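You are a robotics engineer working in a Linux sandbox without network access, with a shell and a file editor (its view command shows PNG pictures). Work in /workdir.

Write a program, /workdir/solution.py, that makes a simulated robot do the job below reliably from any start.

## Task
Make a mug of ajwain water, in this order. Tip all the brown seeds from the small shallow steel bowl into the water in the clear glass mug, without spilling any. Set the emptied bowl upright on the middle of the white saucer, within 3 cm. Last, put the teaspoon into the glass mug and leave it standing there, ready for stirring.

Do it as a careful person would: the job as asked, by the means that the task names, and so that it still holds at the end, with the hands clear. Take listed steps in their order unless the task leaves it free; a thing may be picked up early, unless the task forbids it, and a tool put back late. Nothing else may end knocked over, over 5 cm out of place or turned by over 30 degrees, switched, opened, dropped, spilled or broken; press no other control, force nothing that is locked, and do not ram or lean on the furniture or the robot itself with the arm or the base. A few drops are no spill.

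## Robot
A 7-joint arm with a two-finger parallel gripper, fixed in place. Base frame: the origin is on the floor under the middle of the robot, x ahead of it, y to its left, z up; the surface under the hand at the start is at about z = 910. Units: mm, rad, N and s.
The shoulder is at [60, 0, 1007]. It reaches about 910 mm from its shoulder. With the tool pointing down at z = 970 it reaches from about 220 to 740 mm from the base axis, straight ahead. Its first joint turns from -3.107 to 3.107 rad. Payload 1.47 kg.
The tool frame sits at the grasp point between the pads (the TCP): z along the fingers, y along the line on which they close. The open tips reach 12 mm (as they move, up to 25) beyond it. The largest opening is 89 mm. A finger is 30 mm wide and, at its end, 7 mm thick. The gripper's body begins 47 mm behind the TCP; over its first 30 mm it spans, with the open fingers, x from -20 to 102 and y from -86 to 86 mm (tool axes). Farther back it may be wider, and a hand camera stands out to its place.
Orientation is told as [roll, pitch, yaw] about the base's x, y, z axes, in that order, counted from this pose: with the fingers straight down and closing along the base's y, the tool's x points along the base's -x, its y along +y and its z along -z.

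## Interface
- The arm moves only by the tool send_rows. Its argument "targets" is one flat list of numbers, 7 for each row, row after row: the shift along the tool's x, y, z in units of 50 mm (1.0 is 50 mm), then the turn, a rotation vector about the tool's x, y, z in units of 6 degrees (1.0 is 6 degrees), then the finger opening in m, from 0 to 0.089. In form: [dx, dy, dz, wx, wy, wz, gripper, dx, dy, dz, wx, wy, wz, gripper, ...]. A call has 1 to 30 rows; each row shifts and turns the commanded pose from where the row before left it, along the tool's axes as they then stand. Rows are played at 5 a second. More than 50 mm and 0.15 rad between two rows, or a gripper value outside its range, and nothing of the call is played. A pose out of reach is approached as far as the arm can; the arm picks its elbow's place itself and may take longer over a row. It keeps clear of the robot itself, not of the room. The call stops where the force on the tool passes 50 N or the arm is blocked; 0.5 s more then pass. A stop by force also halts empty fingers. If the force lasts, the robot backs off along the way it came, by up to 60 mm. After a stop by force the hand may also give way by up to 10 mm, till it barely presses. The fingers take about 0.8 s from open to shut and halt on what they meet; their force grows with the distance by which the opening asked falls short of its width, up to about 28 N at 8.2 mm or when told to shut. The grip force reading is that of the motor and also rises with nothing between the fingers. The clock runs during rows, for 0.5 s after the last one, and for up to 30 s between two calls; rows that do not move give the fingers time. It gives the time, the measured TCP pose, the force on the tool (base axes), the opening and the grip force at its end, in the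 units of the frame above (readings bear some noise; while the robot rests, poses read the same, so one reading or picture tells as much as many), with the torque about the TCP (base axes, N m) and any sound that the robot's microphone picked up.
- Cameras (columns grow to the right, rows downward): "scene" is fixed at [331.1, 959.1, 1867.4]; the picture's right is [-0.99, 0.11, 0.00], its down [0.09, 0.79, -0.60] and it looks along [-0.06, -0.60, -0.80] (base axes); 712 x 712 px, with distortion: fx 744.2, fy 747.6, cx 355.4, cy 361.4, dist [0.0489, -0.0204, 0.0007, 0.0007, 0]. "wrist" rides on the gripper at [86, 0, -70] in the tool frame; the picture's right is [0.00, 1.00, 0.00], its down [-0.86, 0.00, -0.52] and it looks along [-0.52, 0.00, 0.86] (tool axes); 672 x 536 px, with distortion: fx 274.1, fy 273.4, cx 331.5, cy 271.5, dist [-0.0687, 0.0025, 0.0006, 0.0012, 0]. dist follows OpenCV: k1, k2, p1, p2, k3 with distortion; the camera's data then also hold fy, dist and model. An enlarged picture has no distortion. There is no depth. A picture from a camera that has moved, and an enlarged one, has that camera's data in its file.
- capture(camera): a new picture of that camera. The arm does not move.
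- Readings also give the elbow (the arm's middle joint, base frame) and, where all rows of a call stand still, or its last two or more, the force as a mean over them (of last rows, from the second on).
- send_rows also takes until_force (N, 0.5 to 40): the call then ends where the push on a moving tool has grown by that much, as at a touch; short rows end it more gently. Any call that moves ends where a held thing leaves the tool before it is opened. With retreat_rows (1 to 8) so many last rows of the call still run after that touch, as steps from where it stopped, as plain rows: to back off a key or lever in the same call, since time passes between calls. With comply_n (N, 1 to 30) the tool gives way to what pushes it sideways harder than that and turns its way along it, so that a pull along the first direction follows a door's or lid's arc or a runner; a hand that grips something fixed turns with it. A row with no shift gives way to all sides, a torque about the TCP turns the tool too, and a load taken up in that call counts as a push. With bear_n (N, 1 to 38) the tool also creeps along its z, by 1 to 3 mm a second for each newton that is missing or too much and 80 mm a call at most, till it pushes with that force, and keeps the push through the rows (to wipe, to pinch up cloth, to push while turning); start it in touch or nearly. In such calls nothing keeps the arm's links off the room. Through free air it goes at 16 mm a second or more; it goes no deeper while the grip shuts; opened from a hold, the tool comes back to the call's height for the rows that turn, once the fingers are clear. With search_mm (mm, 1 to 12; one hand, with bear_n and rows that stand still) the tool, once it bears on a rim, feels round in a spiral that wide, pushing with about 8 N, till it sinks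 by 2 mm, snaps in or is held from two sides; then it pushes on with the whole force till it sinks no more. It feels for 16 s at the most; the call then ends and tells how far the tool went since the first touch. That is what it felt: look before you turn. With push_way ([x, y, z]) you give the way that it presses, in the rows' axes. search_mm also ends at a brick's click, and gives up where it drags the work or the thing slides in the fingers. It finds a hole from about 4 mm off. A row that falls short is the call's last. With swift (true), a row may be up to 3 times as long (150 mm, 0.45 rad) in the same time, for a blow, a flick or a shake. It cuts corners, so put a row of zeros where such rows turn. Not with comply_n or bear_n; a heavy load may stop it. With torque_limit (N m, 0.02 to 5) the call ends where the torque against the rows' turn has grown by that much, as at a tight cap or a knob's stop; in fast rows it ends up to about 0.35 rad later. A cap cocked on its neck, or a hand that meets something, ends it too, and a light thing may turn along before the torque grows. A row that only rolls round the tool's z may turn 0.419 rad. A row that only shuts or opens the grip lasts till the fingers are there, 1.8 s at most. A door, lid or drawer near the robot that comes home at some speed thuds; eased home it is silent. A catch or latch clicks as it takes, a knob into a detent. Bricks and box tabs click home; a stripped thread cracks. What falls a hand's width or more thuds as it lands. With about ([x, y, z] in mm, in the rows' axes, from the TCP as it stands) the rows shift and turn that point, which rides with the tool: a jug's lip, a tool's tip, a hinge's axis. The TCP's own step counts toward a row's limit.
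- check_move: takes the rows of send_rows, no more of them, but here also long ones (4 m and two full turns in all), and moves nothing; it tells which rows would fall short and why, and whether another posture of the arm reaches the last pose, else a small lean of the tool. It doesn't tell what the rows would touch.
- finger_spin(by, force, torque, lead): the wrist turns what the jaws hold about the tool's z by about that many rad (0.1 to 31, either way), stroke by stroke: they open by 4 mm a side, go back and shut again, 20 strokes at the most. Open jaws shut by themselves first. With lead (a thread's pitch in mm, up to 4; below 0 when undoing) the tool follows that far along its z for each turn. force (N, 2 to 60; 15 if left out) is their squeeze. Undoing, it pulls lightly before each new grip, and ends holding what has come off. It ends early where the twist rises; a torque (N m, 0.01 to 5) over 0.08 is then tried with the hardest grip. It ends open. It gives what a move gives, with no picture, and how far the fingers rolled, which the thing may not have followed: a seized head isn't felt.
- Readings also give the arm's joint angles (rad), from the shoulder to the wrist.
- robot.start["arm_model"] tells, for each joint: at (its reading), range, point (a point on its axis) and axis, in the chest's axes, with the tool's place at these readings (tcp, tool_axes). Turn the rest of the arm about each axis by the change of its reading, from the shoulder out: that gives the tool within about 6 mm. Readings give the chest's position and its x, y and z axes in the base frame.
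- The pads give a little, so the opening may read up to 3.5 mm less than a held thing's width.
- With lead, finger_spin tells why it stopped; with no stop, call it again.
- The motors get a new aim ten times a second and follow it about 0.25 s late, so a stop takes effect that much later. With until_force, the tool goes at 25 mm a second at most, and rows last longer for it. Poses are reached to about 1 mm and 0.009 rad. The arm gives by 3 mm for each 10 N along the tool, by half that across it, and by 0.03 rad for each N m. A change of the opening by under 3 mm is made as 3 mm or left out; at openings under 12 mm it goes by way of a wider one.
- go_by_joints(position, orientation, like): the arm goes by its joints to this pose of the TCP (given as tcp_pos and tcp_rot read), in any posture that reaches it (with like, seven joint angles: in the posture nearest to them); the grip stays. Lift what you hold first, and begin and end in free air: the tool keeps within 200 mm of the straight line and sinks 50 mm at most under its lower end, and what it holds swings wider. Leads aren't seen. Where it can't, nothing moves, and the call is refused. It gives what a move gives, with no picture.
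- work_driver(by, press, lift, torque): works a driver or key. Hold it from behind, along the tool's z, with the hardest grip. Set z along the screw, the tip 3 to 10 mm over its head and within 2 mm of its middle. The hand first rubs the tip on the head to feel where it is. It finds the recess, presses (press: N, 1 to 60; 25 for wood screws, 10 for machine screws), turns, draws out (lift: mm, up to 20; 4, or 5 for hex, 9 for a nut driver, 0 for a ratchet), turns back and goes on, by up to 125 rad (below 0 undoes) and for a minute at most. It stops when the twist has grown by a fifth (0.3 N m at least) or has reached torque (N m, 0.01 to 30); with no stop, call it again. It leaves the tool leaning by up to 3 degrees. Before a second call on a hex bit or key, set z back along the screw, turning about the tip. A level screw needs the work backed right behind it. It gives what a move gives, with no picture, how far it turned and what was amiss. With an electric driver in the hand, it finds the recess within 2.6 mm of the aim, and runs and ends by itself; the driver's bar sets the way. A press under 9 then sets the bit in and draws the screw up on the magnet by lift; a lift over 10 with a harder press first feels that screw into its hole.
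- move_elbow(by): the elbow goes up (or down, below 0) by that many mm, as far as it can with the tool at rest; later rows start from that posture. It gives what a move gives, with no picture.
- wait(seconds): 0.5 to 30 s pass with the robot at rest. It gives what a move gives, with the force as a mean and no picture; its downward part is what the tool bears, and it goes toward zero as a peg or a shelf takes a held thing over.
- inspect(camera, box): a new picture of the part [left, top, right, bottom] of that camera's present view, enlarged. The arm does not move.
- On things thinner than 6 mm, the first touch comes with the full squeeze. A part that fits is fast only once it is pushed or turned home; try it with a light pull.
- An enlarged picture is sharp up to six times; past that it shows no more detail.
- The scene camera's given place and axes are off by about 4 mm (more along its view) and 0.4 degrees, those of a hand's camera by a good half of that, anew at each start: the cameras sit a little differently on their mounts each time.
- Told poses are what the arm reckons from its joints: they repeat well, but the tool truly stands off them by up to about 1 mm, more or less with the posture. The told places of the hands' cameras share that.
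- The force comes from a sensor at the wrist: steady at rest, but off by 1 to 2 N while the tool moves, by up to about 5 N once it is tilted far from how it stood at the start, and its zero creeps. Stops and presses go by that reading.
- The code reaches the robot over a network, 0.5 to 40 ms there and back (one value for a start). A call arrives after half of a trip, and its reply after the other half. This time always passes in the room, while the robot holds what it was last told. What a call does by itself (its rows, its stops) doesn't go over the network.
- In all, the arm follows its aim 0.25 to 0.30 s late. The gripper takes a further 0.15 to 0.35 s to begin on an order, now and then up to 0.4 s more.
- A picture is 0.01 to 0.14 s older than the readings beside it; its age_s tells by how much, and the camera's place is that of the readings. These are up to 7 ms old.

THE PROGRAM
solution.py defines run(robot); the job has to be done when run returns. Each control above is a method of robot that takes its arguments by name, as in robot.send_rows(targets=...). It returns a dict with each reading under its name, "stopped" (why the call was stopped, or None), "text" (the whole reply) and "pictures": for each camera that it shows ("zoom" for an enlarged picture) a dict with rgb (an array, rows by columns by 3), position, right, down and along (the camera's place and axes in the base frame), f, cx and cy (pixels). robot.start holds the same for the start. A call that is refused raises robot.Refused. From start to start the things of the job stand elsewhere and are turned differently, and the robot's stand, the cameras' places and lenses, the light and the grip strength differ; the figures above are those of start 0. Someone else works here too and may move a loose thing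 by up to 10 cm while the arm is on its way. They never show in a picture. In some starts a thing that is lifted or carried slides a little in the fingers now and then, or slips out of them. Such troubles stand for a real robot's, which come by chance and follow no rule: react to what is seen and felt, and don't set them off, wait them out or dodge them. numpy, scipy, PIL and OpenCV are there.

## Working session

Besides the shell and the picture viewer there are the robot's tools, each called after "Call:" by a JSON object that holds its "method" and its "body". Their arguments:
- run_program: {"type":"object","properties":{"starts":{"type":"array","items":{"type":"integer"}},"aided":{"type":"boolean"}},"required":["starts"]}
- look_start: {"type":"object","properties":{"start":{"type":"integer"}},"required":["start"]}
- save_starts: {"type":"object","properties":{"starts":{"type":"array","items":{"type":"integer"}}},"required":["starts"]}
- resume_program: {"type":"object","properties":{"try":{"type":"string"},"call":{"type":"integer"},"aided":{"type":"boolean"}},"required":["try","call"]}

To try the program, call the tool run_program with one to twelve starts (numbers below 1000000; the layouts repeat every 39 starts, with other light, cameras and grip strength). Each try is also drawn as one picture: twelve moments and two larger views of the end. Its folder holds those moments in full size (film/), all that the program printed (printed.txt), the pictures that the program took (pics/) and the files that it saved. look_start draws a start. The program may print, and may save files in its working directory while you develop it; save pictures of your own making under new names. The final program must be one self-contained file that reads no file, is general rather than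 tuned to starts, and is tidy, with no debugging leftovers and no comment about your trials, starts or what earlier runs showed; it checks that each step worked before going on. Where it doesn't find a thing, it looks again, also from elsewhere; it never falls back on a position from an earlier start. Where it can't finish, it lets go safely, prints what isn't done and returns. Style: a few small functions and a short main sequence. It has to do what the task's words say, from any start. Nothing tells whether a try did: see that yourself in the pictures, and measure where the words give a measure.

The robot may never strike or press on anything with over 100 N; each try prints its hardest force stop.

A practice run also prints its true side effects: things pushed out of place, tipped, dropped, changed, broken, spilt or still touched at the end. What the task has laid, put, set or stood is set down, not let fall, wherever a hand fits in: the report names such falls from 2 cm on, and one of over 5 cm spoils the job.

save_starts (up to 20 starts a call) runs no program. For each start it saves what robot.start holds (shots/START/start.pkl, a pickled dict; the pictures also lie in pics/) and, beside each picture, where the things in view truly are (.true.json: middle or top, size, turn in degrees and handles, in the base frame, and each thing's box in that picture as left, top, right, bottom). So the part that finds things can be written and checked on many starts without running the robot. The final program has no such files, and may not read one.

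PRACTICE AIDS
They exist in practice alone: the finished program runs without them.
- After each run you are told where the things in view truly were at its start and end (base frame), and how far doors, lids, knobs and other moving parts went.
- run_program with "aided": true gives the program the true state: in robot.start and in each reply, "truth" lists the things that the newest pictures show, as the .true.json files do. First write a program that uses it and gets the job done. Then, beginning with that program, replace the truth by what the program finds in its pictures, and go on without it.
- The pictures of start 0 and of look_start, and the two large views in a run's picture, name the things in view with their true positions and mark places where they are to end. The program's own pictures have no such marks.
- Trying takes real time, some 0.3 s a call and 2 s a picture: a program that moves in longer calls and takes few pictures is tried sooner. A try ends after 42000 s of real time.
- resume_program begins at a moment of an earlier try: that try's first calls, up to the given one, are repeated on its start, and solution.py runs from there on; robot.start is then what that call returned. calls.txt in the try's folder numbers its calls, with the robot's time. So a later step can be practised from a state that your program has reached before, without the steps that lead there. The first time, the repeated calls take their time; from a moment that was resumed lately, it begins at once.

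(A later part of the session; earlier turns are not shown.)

```bash
cd /workdir; cat dev/p_vision.py dev/p_map.py
```

```text
# ---------------------------------------------------------------- seeing

def blur(image, sigma):
    return cv2.GaussianBlur(image, (0, 0), sigma)


def square(reach, cell):
    """A square grid of points about the origin of the xy plane."""
    steps = cell * np.arange(-int(reach / cell), int(reach / cell) + 1)
    return np.stack(np.meshgrid(steps, steps, [0.0], indexing="ij"), -1)[:, :, 0]


def oval(a, b):
    angle = np.linspace(0, 2 * np.pi, 400)
    return a * np.cos(angle) + 1j * b * np.sin(angle)


def stroke(*corners):
    return np.concatenate([np.linspace(a, b, 100, endpoint=False) for a, b in zip(corners, corners[1:])])


def disc(radius, height):
    return np.c_[oval(radius, radius).real, oval(radius, radius).imag, np.full(400, height)][::10]


# Each thing's frame lies on the counter under its middle; a spoon's x points to its tip.
# An outline is a list of (height, curve as complex numbers, how strongly that edge shows).
BOWL_RADIUS, BOWL_HEIGHT, MUG_HEIGHT, SPOON_HALF = 43.5, 38.5, 90.0, 74.5
HANDLE = stroke(22 + 2.7j, -70 + 5.5j, -SPOON_HALF, -70 - 5.5j, 22 - 2.7j)
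OUTLINES = {
    "bowl": [(BOWL_HEIGHT, oval(BOWL_RADIUS, BOWL_RADIUS), 0.9)],
    "mug": [(MUG_HEIGHT, oval(37, 37), 0.6), (55, oval(36, 36), 0.4), (10, oval(38, 38), 0.45)],
    "saucer": [(20, oval(74.5, 74.5), 0.9)],
    "spoon": [(6, HANDLE, 0.8), (11, 50 + oval(24.5, 16), 0.7)],
    "tumbler": [(93, oval(37, 37), 0.8)],
}


class View:
    """A picture of the wrist camera, with the mask of what the hand and its load leave clear."""

    def __init__(self, picture, tool, width, mount, load=None):
        self.camera, self.tool, self.mount = picture, tool, mount
        self.told = shift(picture["position"])
        self.told[:3, :3] = np.transpose([picture["right"], picture["down"], picture["along"]])
        self.colour = picture["rgb"].astype(np.float32)
        self.shade = np.log(self.colour.mean(axis=2) + 10)
        self.clear = np.ones_like(self.shade)
        half = width / 2
        tip = TIP - 13 * (half / 44.5) ** 3
        finger = [(half - 2, tip + 3), (half + 10, tip + 3), (half + 18, tip - 35), (half - 2, tip - 40)]
        knuckle = [(half - 2, tip - 35), (half + 20, tip - 35), (half + 52, -50), (0, -50)]
        solids = [[(x, side * y, z) for x in (-deep, deep) for y, z in part]
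                  for side in (-1, 1) for deep, part in ((18, finger), (14, knuckle))]
        solids += [list(product((-20, 24), (-62, 62), (-44, -90)))] + ([] if load is None else [load])
        for solid in solids:
            corners = self.pixels(apply(tool, np.array(solid, float))).astype(np.int32)
            cv2.fillConvexPoly(self.clear, cv2.convexHull(corners), 0)

    def pixels(self, points):
        camera, local = self.camera, apply(inv(self.told @ self.mount), points)
        x, y = (np.clip(local[..., k] / np.maximum(local[..., 2], 1), -1.8, 1.8).astype(np.float32) for k in (0, 1))
        (k1, k2, p1, p2, k3), r2 = map(float, camera["dist"]), x * x + y * y
        gain = 1 + r2 * (k1 + r2 * (k2 + r2 * k3))
        column = float(camera["f"]) * (x * gain + 2 * p1 * x * y + p2 * (r2 + 2 * x * x)) + float(camera["cx"])
        row = float(camera["fy"]) * (y * gain + p1 * (r2 + 2 * y * y) + 2 * p2 * x * y) + float(camera["cy"])
        return np.stack([column, row], -1)

    def sample(self, points, *images):
        pixels = self.pixels(points)
        return [cv2.remap(image, pixels, None, cv2.INTER_LINEAR) for image in images]


def calibrate(views):
    """Corrects the camera's seat on its mount so that all views agree on the counter's grain."""
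    points, grains = apply(shift([400, 250, COUNTER]), square(500, 6.0)), []
    for view in views:
        grain = blur(view.shade, 2) - blur(view.shade, 6)
        grains.append(cv2.erode(view.clear, np.ones((15, 15))) * grain / np.sqrt(blur(grain * grain, 8) + 1e-4))

    def agreement(error):
        for view in views:
            view.mount = shift(2.5 * error[:3]) @ turn(deg(0.25) * error[3:])
        laid = np.array([view.sample(points, grain)[0] for view, grain in zip(views, grains)], float)
        return np.sum(laid.sum(axis=0) ** 2) / np.sum(laid ** 2) - PRIOR * error @ error

    agreement(optimize.minimize(lambda error: -agreement(error), np.zeros(6), tol=1e-3, options={"eps": 0.03, "maxiter": 25}).x)
    return views[0].mount
PRIOR=0.002

def edge_field(views, points):
    """On a grid of points: the views' mean edge direction (as a doubled angle), and whether any view sees there."""
    total, count = 0, 0
    for view in views:
        shade, clear = view.sample(points, view.shade, view.clear)
        clear = cv2.erode(clear, np.ones((5, 5)))
        dx, dy = cv2.Sobel(shade, -1, 0, 1), cv2.Sobel(shade, -1, 1, 0)
        direction = blur(dx * dx - dy * dy, 0.8) + 1j * blur(2 * dx * dy, 0.8)
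        total, count = total + clear * direction / (blur(dx * dx + dy * dy, 0.8) + FLOOR), count + clear
    least = min(len(views), 2)
    return total / np.maximum(count, least), np.minimum(count / least, 1)
FLOOR=0.01
SEEN=0.6


def match(views, outline, frame, reach, cell=1.0, headings=(0.0,)):
    """Scores (about 1 for a plain fit) and poses of an outline, shifted and turned in the frame's xy plane."""
    margin = int(max(np.abs(curve).max() for _, curve, _ in outline) / cell) + 2
    grid = square(reach + margin * cell, cell)
    size, inner = (fft.next_fast_len(len(grid)),) * 2, np.s_[margin:len(grid) - margin, margin:len(grid) - margin]
    fields = [fft.fft2(edge_field(views, apply(frame, grid + height * Z)), size) for height, _, _ in outline]
    best, turned = np.zeros((2,) + grid[inner].shape[:2])
    for heading in headings:
        fits = []
        for field, (_, curve, usual) in zip(fields, outline):
            curve = curve * np.exp(1j * heading) / cell
            step, kernels = np.gradient(curve), np.zeros((2,) + size, np.complex64)
            cells = -np.rint(curve.real).astype(int), -np.rint(curve.imag).astype(int)
            np.add.at(kernels[0], cells, -np.conj(step) ** 2 / np.abs(step) / np.abs(step).sum())
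            np.add.at(kernels[1], cells, np.abs(step) / np.abs(step).sum())
            fit, seen = fft.ifft2(field * fft.fft2(kernels)).real
            fits.append(fit[inner] / np.maximum(seen[inner], SEEN) / usual)
        score = MINW * np.min(fits, axis=0) + (1 - MINW) * np.mean(fits, axis=0)
        best, turned = np.maximum(best, score), np.where(score > best, heading, turned)
    peaks = best == ndimage.maximum_filter(best, int(40 / cell))
    order = np.argsort(-best[peaks])[:5]
    return list(zip(best[peaks][order], frame @ shift(grid[inner][peaks][order]) @ turn(Z, turned[peaks][order])))
MINW=0.7


def best_of(fits):
    return max(fits, key=lambda fit: fit[0])


def search(views, kind, frame, reach):
    return match(views, OUTLINES[kind], frame, reach, 2.0, deg(np.arange(0, 360, 4)) if kind == "spoon" else (0.0,))


# ---------------------------------------------------------------- clutter

AREA, REACH, CELL = shift([300, 200, COUNTER]), 800, 8.0
FLOOR_PLAN = apply(AREA, square(REACH, CELL))
LEVELS = np.arange(0, 400, CELL)
CYLINDERS = {"bowl": (44, 39), "mug": (62, 90), "saucer": (75, 20), "spoon": (40, 12), "tumbler": (40, 94)}
# Balls (x, y, z, radius) in the tool frame: fingers, knuckles, body, its box, camera and wrist.
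HAND = np.array([(0, 16, 0, 14), (0, -16, 0, 14), (0, 42, -48, 22), (0, -42, -48, 22), (0, 22, -68, 26),
                 (0, -22, -68, 26), (0, 15, -100, 36), (0, -15, -100, 36), (-42, 0, -105, 28), (86, 0, -70, 24),
                 (0, 0, -145, 46), (0, 0, -195, 48), (0, 0, -250, 55)], float)


def on_plan(image, points, cell):
    cells = ((points - place(AREA) + REACH) / cell)[..., [1, 0]]
    return cv2.remap(np.uint8(image), cells.astype(np.float32), None, cv2.INTER_NEAREST) > 0


def bare_counter(views, cell):
    """For each view, the cells in which it shows the grain that the other views agree on for the counter."""
    points, grains = apply(AREA, square(REACH, cell)), []
    for view in views:
        shade, clear = view.sample(points, view.shade, view.clear)
        grain = blur(shade, 1) - blur(shade, 3)
        grains.append(cv2.erode(clear, np.ones((7, 7))) * grain / np.sqrt(blur(grain * grain, 2) + 1e-5))
    total = sum(grains)
    likeness = [blur(grain * (total - grain), 5) / np.sqrt(blur((total - grain) ** 2, 5) + 0.5) for grain in grains]
    enough = 0.62 * np.percentile(likeness, 99)
    return [cv2.morphologyEx(np.uint8(like > enough), cv2.MORPH_OPEN, np.ones((13, 13))) for like in likeness]


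def clutter_heights(views, cell=2.0):
    """Over each cell of the floor plan, the lowest height through which a view sees bare counter."""
    heights = np.full(FLOOR_PLAN.shape[:2], LEVELS[-1])
    for (view, bare), level in product(zip(views, bare_counter(views, cell)), LEVELS):
        eye = place(view.told @ view.mount)
        behind = eye + (FLOOR_PLAN - eye) * (eye[2] - COUNTER) / (eye[2] - COUNTER - level)
        heights[on_plan(bare, behind, cell) & (heights > level)] = level
    patches, _ = ndimage.label(heights == 0)
    counter = patches == np.bincount(patches[patches > 0], minlength=1).argmax()
    past_front_edge = np.any([on_plan(counter, share * FLOOR_PLAN, CELL) for share in np.linspace(0, 1, 60)], axis=0)
    return ndimage.grey_dilation(ndimage.grey_opening(heights * past_front_edge, 3), 5)


def distance_from(pose):
    return np.linalg.norm((FLOOR_PLAN - place(pose))[..., :2], axis=-1)


def without(heights, kind, pose):
    """The heights with a funnel cut out where a known thing stands."""
    return np.minimum(heights, np.maximum(4 * (distance_from(pose) - CYLINDERS[kind][0] - 15), 0))


def with_added(heights, kind, pose):
    radius, height = CYLINDERS[kind]
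    return np.maximum(heights, height * (distance_from(pose) < radius))


def crowding(room, centres, radii):
    """A cost for each set of balls that rises steeply as they come near to anything."""
    cells = np.moveaxis((centres - FLOOR_PLAN[0, 0]) / CELL, -1, 0)
    clearance = ndimage.map_coordinates(room, cells, order=1, mode="nearest") - radii
    return np.sum(np.max(20 * np.exp(-clearance / 10) + np.exp(-clearance / 40), axis=1), axis=-1)
```

```bash
cd /workdir; cat dev/p_task.py dev/p_log.py
```

```text
# ---------------------------------------------------------------- grips and paths

HEADINGS = deg(np.arange(0, 360, 15))
ON_SAUCER = shift(6.5 * Z)
SOLIDS = {"bowl": np.r_[disc(45, 39), disc(28, 0)], "spoon": np.array(list(product((-75, 75), (-8, 8), (2, 14))))}
BALLS = {"bowl": np.array([(0, 0, 36, 42.0)]), "spoon": np.array([(60, 0, 8, 16.0), (0, 0, 10, 8), (-65, 0, 2, 8)])}
LOOK_TILT, LAST_TILT = deg(45), deg(115)


def lifted(pose, height):
    return shift(np.multiply.outer(height, Z)) @ pose


def survey_pose(bearing, reach, tilt, twist):
    pose = shift(60 * X) @ turn(Z, deg(bearing)) @ shift([reach, 0, COUNTER + 340])
    return pose @ turn(Z, deg(twist)) @ turn(Y, -deg(tilt)) @ DOWN


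def bowl_grip(side, pitch):
    """The tool in the bowl's frame, pinching the wall on its +x side; pitch raises the camera."""
    corner = -15 * np.sign(pitch) * X
    tips = shift([33.4, 0, 20]) @ turn(Y, deg(20)) @ turn(Z, side * np.pi / 2) @ DOWN
    return tips @ shift(corner + 4 * pitch * Z) @ turn(Y, pitch) @ shift(-corner - TIP * Z)


def spoon_grip(pitch, twist):
    """The tool in the spoon's frame, with the fingertips on the counter astride the handle."""
    tips = shift([-26 + 34 * pitch, 0, 15 * abs(np.sin(pitch))])
    return tips @ turn(Y, -pitch) @ shift(TIP * Z) @ turn(Z, twist) @ DOWN


def tipped(heading, drift, lip, tilt):
    """The bowl in the mug's frame, tilted about a lip that stays just over the mug's middle."""
    height = MUG_HEIGHT + np.interp(tilt, deg([45, 55, 70]), [32, 22, 15])
    edge = turn(Z, heading + drift * (tilt - LOOK_TILT)) @ shift(np.multiply.outer(height, Z) + 11 * X)
    return edge @ turn(Y, -tilt) @ shift([BOWL_RADIUS, 0, -BOWL_HEIGHT]) @ turn(Z, lip)


def stood(heading, lean):
    """The spoon in the mug's frame, with its tip just off the mug's floor."""
    tip = turn(Z, heading) @ shift([32 * np.tan(lean), 0, 12])
    return tip @ turn(Y, np.pi / 2 - lean) @ shift([-SPOON_HALF, 0, -11])


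# A way is a series of poses of the load (or of the empty tool) in the frame of the thing aimed at.
# From its first two poses that thing is looked at once more. Each way comes with a cost of its own.

def pouring_ways(side, headings=HEADINGS):
    options = np.array(list(product(headings, (-0.9, -0.45, 0, 0.45, 0.9), side * deg([-30, 0, 30, 60, 90]))))
    ways = tipped(*options.T[..., None], np.r_[LOOK_TILT, np.linspace(deg(55), LAST_TILT, 9)])
    ways[:, 0] = lifted(ways[:, 0], 25)
    return ways, 2 * np.abs(options[:, 1]) + np.interp(side * options[:, 2], deg([-30, 0, 30, 60, 90]), [10, 1, 0, 1, 4])


def standing_ways(twist):
    ways = []
    for heading, lean in product(HEADINGS, deg([14, 22])):
        end, back = stood(heading, lean), turn(Z, heading)[:3, 0] * (70 if twist else 0)
        ways.append([shift(back + turn(Z, heading)[:3, 0] * 40) @ lifted(end, 115), shift(back) @ lifted(end, 95),
                     lifted(end, 95), end])
    return np.array(ways), 0


def setting_ways(seat):
    ends = seat @ turn(Z, HEADINGS)
    return np.stack([lifted(ends, 115), lifted(ends, 50), ends], 1), 0


# ---------------------------------------------------------------- finding and reaching things

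class Cook:
    """Knows where the things stand and what the hand holds, and brings the hand to them."""

    def __init__(self, robot):
        self.robot, self.arm, self.mount, self.surveys = robot, Arm(robot), np.eye(4), 0
        self.things, self.clutter = {}, None
        self.load, self.held, self.side = None, np.eye(4), 0

    def look(self):
        """Takes a picture; a held bowl is measured in it, as it may have slid in the fingers."""
        sight = self.robot.capture(camera="wrist")["pictures"]["wrist"], self.arm.measured, self.arm.reply["width"], self.mount
        if self.load == "bowl":
            frames = self.arm.measured @ lifted(self.gripped, np.arange(-2.0, 20, 2))
            score, pose = best_of(match([View(*sight)], OUTLINES["bowl"], frame, 3)[0] for frame in frames)
            print("held", round(score, 2), np.round(place(inv(self.arm.measured) @ pose) - place(self.gripped), 1))
            if score < 0.5:
                raise Trouble("the bowl does not sit right in the fingers")
            self.held = inv(self.arm.measured) @ pose
        return View(*sight, apply(self.held, SOLIDS[self.load]) if self.load else None)

    def survey(self):
        """Looks over the whole counter, from other places each time, for the things and for the clutter."""
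        arm, views, skew = self.arm, [], (0, -12, -6)[self.surveys % 3]
        self.surveys += 1
        arm.set_grip(OPEN)
        arm.travel(survey_pose(np.clip(np.degrees(np.arctan2(*arm.pose[1::-1, 3])), -40, 80), 390, 42, 0))
        arm.raise_elbow()
        stops = [(bearing, 390, 42, 0) for bearing in range(100, -51, -25)]
        stops += [(bearing, 290, 20, 0) for bearing in range(-35, 86, 30)] + [(60, 400, 30, -45), (15, 400, 30, 45)]
        for bearing, *rest in stops:
            arm.travel(survey_pose(bearing + skew, *rest))
            views.append(self.look())
        self.mount = calibrate(views)
        found = {kind: search(views, kind, AREA, 650) for kind in OUTLINES}
        print("survey", {k: [round(s, 2) for s, _ in f[:3]] for k, f in found.items()})
        tumblers = [pose for score, pose in found.pop("tumbler") if score > 0.75]
        self.things = {kind: fits[0][1] for kind, fits in found.items() if fits[0][0] > 0.7}
        self.clutter = clutter_heights(views)
        for kind, pose in [*self.things.items(), *product(["tumbler"], tumblers)]:
            self.clutter = without(self.clutter, kind, pose)
        for pose in tumblers:
            if gap(pose, self.things.get("mug", AREA))[0] > 30:
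                self.clutter = with_added(self.clutter, "tumbler", pose)
        arm.set_grip(AJAR)

    def where(self, kind):
        if kind not in self.things:
            raise Trouble(f"the {kind} is not to be seen")
        return self.things[kind]

    def confirm(self, kind):
        """Tells whether the thing still stands where it was, and refines its pose."""
        headings = deg(np.arange(-6, 7, 1.5)) if kind == "spoon" else (0.0,)
        score, pose = match([self.look()], OUTLINES[kind], self.where(kind), 12, 1.0, headings)[0]
        print("confirm", kind, round(score, 2), np.round(place(pose)[:2], 1), round(gap(pose, self.things[kind])[0], 1))
        if score < 0.6 or gap(pose, self.things[kind])[0] > 10:
            return False
        self.things[kind] = pose
        return True

    def find_again(self, kind):
        """Looks for a thing that has been moved, from here and from either side."""
        here, views = self.arm.pose @ self.held, [self.look()]
        inward = np.arctan2(-here[1, 3], -here[0, 3])
        for side in (1, -1):
            steps = shift(turn(Z, inward + side * deg([40, 70, 100, 130]))[:, :3, 0] * 90 + 40 * Z)
            ways = (inv(self.where(kind)) @ steps @ here)[:, None]
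            self.arm.travel(self.goals(kind, ways[self.plan(kind, ways, 0), 0]), step=30)
            views.append(self.look())
        score, pose = search(views, kind, self.where(kind), 150)[0]
        print("again", kind, round(score, 2), np.round(place(pose)[:2], 1))
        if score < 0.65:
            raise Trouble(f"the {kind} is gone")
        self.things[kind] = pose

    def goals(self, kind, poses):
        """The tool poses that bring the load to these poses in a thing's frame."""
        return self.where(kind) @ poses @ inv(self.held)

    def room(self, kind):
        """Distance to the nearest obstacle on a grid in space; the load and the thing to be touched are none."""
        heights = self.clutter
        for other, pose in self.things.items():
            if other == "mug" or other not in (kind, self.load):
                heights = with_added(heights, other, pose)
        return CELL * (ndimage.distance_transform_edt(LEVELS > heights[..., None]) - 0.3)

    def costs(self, room, goals):
        """The paths from here through each series of goals, and what they cost in strain and crowding."""
        paths = np.concatenate([self.arm.arc(goals[:, 0], 10), goals[:, 1:]], 1)
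        cost, wrists = self.arm.strain(paths)
        cost += crowding(room, apply(paths, HAND[:, :3]), HAND[:, 3]) + crowding(room, wrists[:, :, None], 55)
        if self.load:
            balls = BALLS[self.load]
            cost += crowding(room, apply(paths[:, :10] @ self.held, balls[:, :3]), balls[:, 3])
        return paths, cost

    def outlook(self, grip, ways, cost):
        """What the best of these ways to the mug would cost with this grip."""
        return np.min(cost + self.costs(self.room("mug"), self.where("mug") @ ways @ grip)[1])

    def plan(self, kind, ways, cost):
        """The number of the cheapest way that the arm can follow."""
        paths, effort = self.costs(self.room(kind), self.goals(kind, ways))
        for tried, number in enumerate(np.argsort(cost + effort)[:20]):
            if effort[number] < 300 and self.arm.can_follow(paths[number]):
                print("plan", kind, number, "tried", tried, "effort", round(effort[number], 1), "total", round((cost + effort)[number], 1))
                return number
        raise Trouble(f"there is no free way to the {kind}")

    def approach(self, kind, ways, cost):
        """Goes to the second pose of the best way, following the thing if it is moved. Gives the way's number."""
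        for _ in range(4):
            number = self.plan(kind, ways, cost)
            self.arm.travel(self.goals(kind, ways[number, 0]), step=30)
            if self.confirm(kind):
                self.arm.move(self.goals(kind, ways[number, 1]), step=20)
                if self.confirm(kind):
                    return number
                self.arm.move(self.goals(kind, ways[number, 0]), step=20)
            self.find_again(kind)
        raise Trouble(f"the {kind} does not stay put")

    def shut_on(self, kind):
        self.arm.set_grip(SHUT)
        if not 3 < self.arm.reply["width"] < 13:
            self.arm.set_grip(AJAR)
            raise Trouble(f"the fingers missed the {kind}")
        self.arm.holding, self.load = True, kind

    def release(self, opening):
        self.arm.set_grip(opening)
        self.load, self.held = None, np.eye(4)
        self.arm.move(self.arm.pose @ shift(-45 * Z), step=12)
        self.arm.move(lifted(self.arm.pose, 60))


# ---------------------------------------------------------------- the job

def take_bowl(cook, to_pour):
    arm, styles = cook.arm, list(product((1, -1), deg([0, 15, 30])))
    grips = np.array([turn(Z, HEADINGS) @ bowl_grip(*style) for style in styles]).reshape(-1, 4, 4)
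    cost = [12 * pitch + (cook.outlook(bowl_grip(side, pitch), *pouring_ways(side)) if to_pour else 0)
            for side, pitch in styles]
    print("styles", np.round(cost))
    ways = np.stack([lifted(grips, 115), grips @ shift(-45 * Z), grips], 1)
    number = cook.approach("bowl", ways, np.repeat(cost, len(HEADINGS)))
    if arm.move(cook.goals("bowl", grips[number]), step=5, touch=4):
        raise Trouble("the fingers met something on their way to the bowl")
    cook.shut_on("bowl")
    cook.side, pitch = styles[number // len(HEADINGS)]
    cook.held = cook.gripped = inv(bowl_grip(cook.side, pitch))
    arm.move(lifted(arm.pose, 115), step=15)
    cook.look()


def tip_seeds(cook):
    arm = cook.arm
    if cook.load != "bowl":
        take_bowl(cook, to_pour=True)
    ways, cost = pouring_ways(cook.side)
    way = ways[cook.approach("mug", ways, cost)]
    path = cook.goals("mug", way)
    try:
        arm.move(*path[1:], swing=0.035)
        arm.move(*[path[-1]] * 5)
        cook.look()
    finally:
        if arm.holding:
            arm.back_along(path)
    cook.look()


def put_down(cook, kind, seat):
    ways, cost = setting_ways(seat)
    way = ways[cook.approach(kind, ways, cost)]
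    end = cook.goals(kind, way[-1])
    cook.arm.move(lifted(end, 18), step=10)
    if not cook.arm.move(lifted(end, -8), step=2, touch=2):
        raise Trouble("nothing took the weight")
    cook.things[cook.load] = cook.where(kind) @ seat
    cook.release(AJAR)


def set_bowl(cook):
    if cook.load != "bowl":
        take_bowl(cook, to_pour=False)
    put_down(cook, "saucer", ON_SAUCER)
    if not (cook.confirm("bowl") and cook.confirm("saucer") and gap(cook.where("bowl"), cook.where("saucer"))[0] < 20):
        raise Trouble("the bowl is not on the saucer's middle")


def take_spoon(cook):
    arm, styles = cook.arm, list(product(deg([30, 15, 0, -15]), (0, np.pi)))
    grips = np.array([spoon_grip(*style) for style in styles])
    cost = np.array([3 * (0.5 - pitch) + twist + cook.outlook(grip, *standing_ways(twist))
                     for (pitch, twist), grip in zip(styles, grips)])
    print("styles", np.round(cost))
    number = cook.approach("spoon", np.stack([lifted(grips, 115), lifted(grips, 35), grips], 1), cost)
    grip = cook.goals("spoon", grips[number])
    early = arm.move(lifted(grip, 6), step=5, touch=4)
    if early or not arm.move(lifted(grip, -5), step=1.5, touch=2.5):
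        raise Trouble("the fingertips did not reach the counter beside the spoon")
    cook.shut_on("spoon")
    cook.held, cook.side = inv(grips[number]), styles[number][1]
    arm.move(lifted(grip, 115), step=15)
    cook.look()


def stand_spoon(cook):
    if cook.load != "spoon":
        take_spoon(cook)
    ways, cost = standing_ways(cook.side)
    way = ways[cook.approach("mug", ways, cost)]
    over, end = cook.goals("mug", way[2:])
    cook.arm.move(over, step=15)
    if cook.arm.move(end, step=4, touch=2.5) and gap(cook.arm.pose, end)[0] > 12:
        cook.arm.move(over, step=15)
        raise Trouble("the spoon met something on its way into the mug")
    del cook.things["spoon"]
    cook.release(0.02)
    cook.look()


def recover(cook):
    cook.arm.set_grip(AJAR) if not cook.arm.holding else None
    if not cook.arm.holding:
        cook.load, cook.held = None, np.eye(4)
        cook.arm.move(lifted(cook.arm.pose, 60))
        cook.survey()


def job(robot):
    cook = Cook(robot)
    robot.cook = cook
    cook.survey()
    for step in (tip_seeds, set_bowl, stand_spoon):
        for _ in range(3):
            try:
                step(cook)
                break
            except Trouble as trouble:
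                print("SL Trouble:", step.__name__, trouble)
                recover(cook)
        else:
            print("Not done", step.__name__)
            return

import pickle, sys, os
class Logged:
    """Development wrapper: logs calls and stores pictures with the truth."""
    def __init__(s, robot):
        s._r = robot; s.start = robot.start; s.Refused = robot.Refused; s.known = {}; s.all = {}; s.log = []; s.last = robot.start; s.n = 0; s.lines=[]
        s.note(robot.start)
    def note(s, r):
        for t in r.get("truth", []):
            if "centre" in t:
                s.known[t["name"]] = t; s.all[(t["name"], t["yaw"] if t["name"] == "steel tumbler" and 0 else 0, round(t["centre"][1] / 300) if t["name"] == "steel tumbler" else 0)] = t
    def __getattr__(s, name):
        def call(**kw):
            r = getattr(s._r, name)(**kw); s.n += 1; s.note(r)
            f = sys._getframe(1); names = []
            while f and f.f_code.co_name not in ("run", "<module>"): names.append(f.f_code.co_name); f = f.f_back
            where = "<".join(n for n in names if n not in ("move", "look", "job", "call"))
            if "tcp_pos" in r:
                s.last = r
                extra = [l[:110] for l in r["text"].split("\n") if not l.startswith(("time_s", "tcp_", "contact_f", "moment", "width", "finger_f", "joint", "elbow", "chest", "mean f"))]
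                if "survey" not in where or extra: s.lines.append(f"{s.n} {where} t={r['time_s']} p={r['tcp_pos']} F={r['contact_force']} w={r['width']} ff={r['finger_force']} q={np.round(r['joint angles'],2).tolist()} {extra or ''}")
            elif name == "check_move":
                if "would fall short" in r: s.lines.append(f"{s.n} {where} check: {r['text'][:200]}")
            for cam, p in r.get("pictures", {}).items():
                s.log.append(dict(n=s.n, where=where, cam=cam, view={k: v for k, v in p.items() if k != "rgb"}, jpg=cv2.imencode(".png", p["rgb"])[1], truth=dict(s.known), seen=[t["name"] for t in r.get("truth", [])], tcp_pos=s.last["tcp_pos"], tcp_rot=s.last["tcp_rot"], width=s.last["width"], mount=s.cook.mount, held=s.cook.held, load=s.cook.load, things=dict(s.cook.things)))
                k = s.known
                if "survey" not in where: s.lines.append(f"{s.n} {where} PIC " + " ".join(f"{n[-5:]}={k[n]['centre']},{k[n]['yaw']},{k[n]['tilt']}" for n in ("seed bowl", "glass mug", "saucer", "teaspoon") if n in k))
            return r
        return call

_say = print
def run(robot):
    r = Logged(robot)
    global print
    def print(*a): r.lines.append("# " + " ".join(map(str, a)))
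    try:
        job(r)
    except Exception as e:
        import traceback; r.lines.append(traceback.format_exc()); _say("EXC", repr(e))
    finally:
        pickle.dump(dict(pics=r.log, all=r.all, start={k: v for k, v in robot.start.items() if k != "pictures"}), open("log.pkl", "wb"))
        open("log.txt", "w").write("\n".join(r.lines) + "\n")
        for l in r.lines:
            if l.startswith("# SL") or l.startswith("# Not"): _say(l)
```

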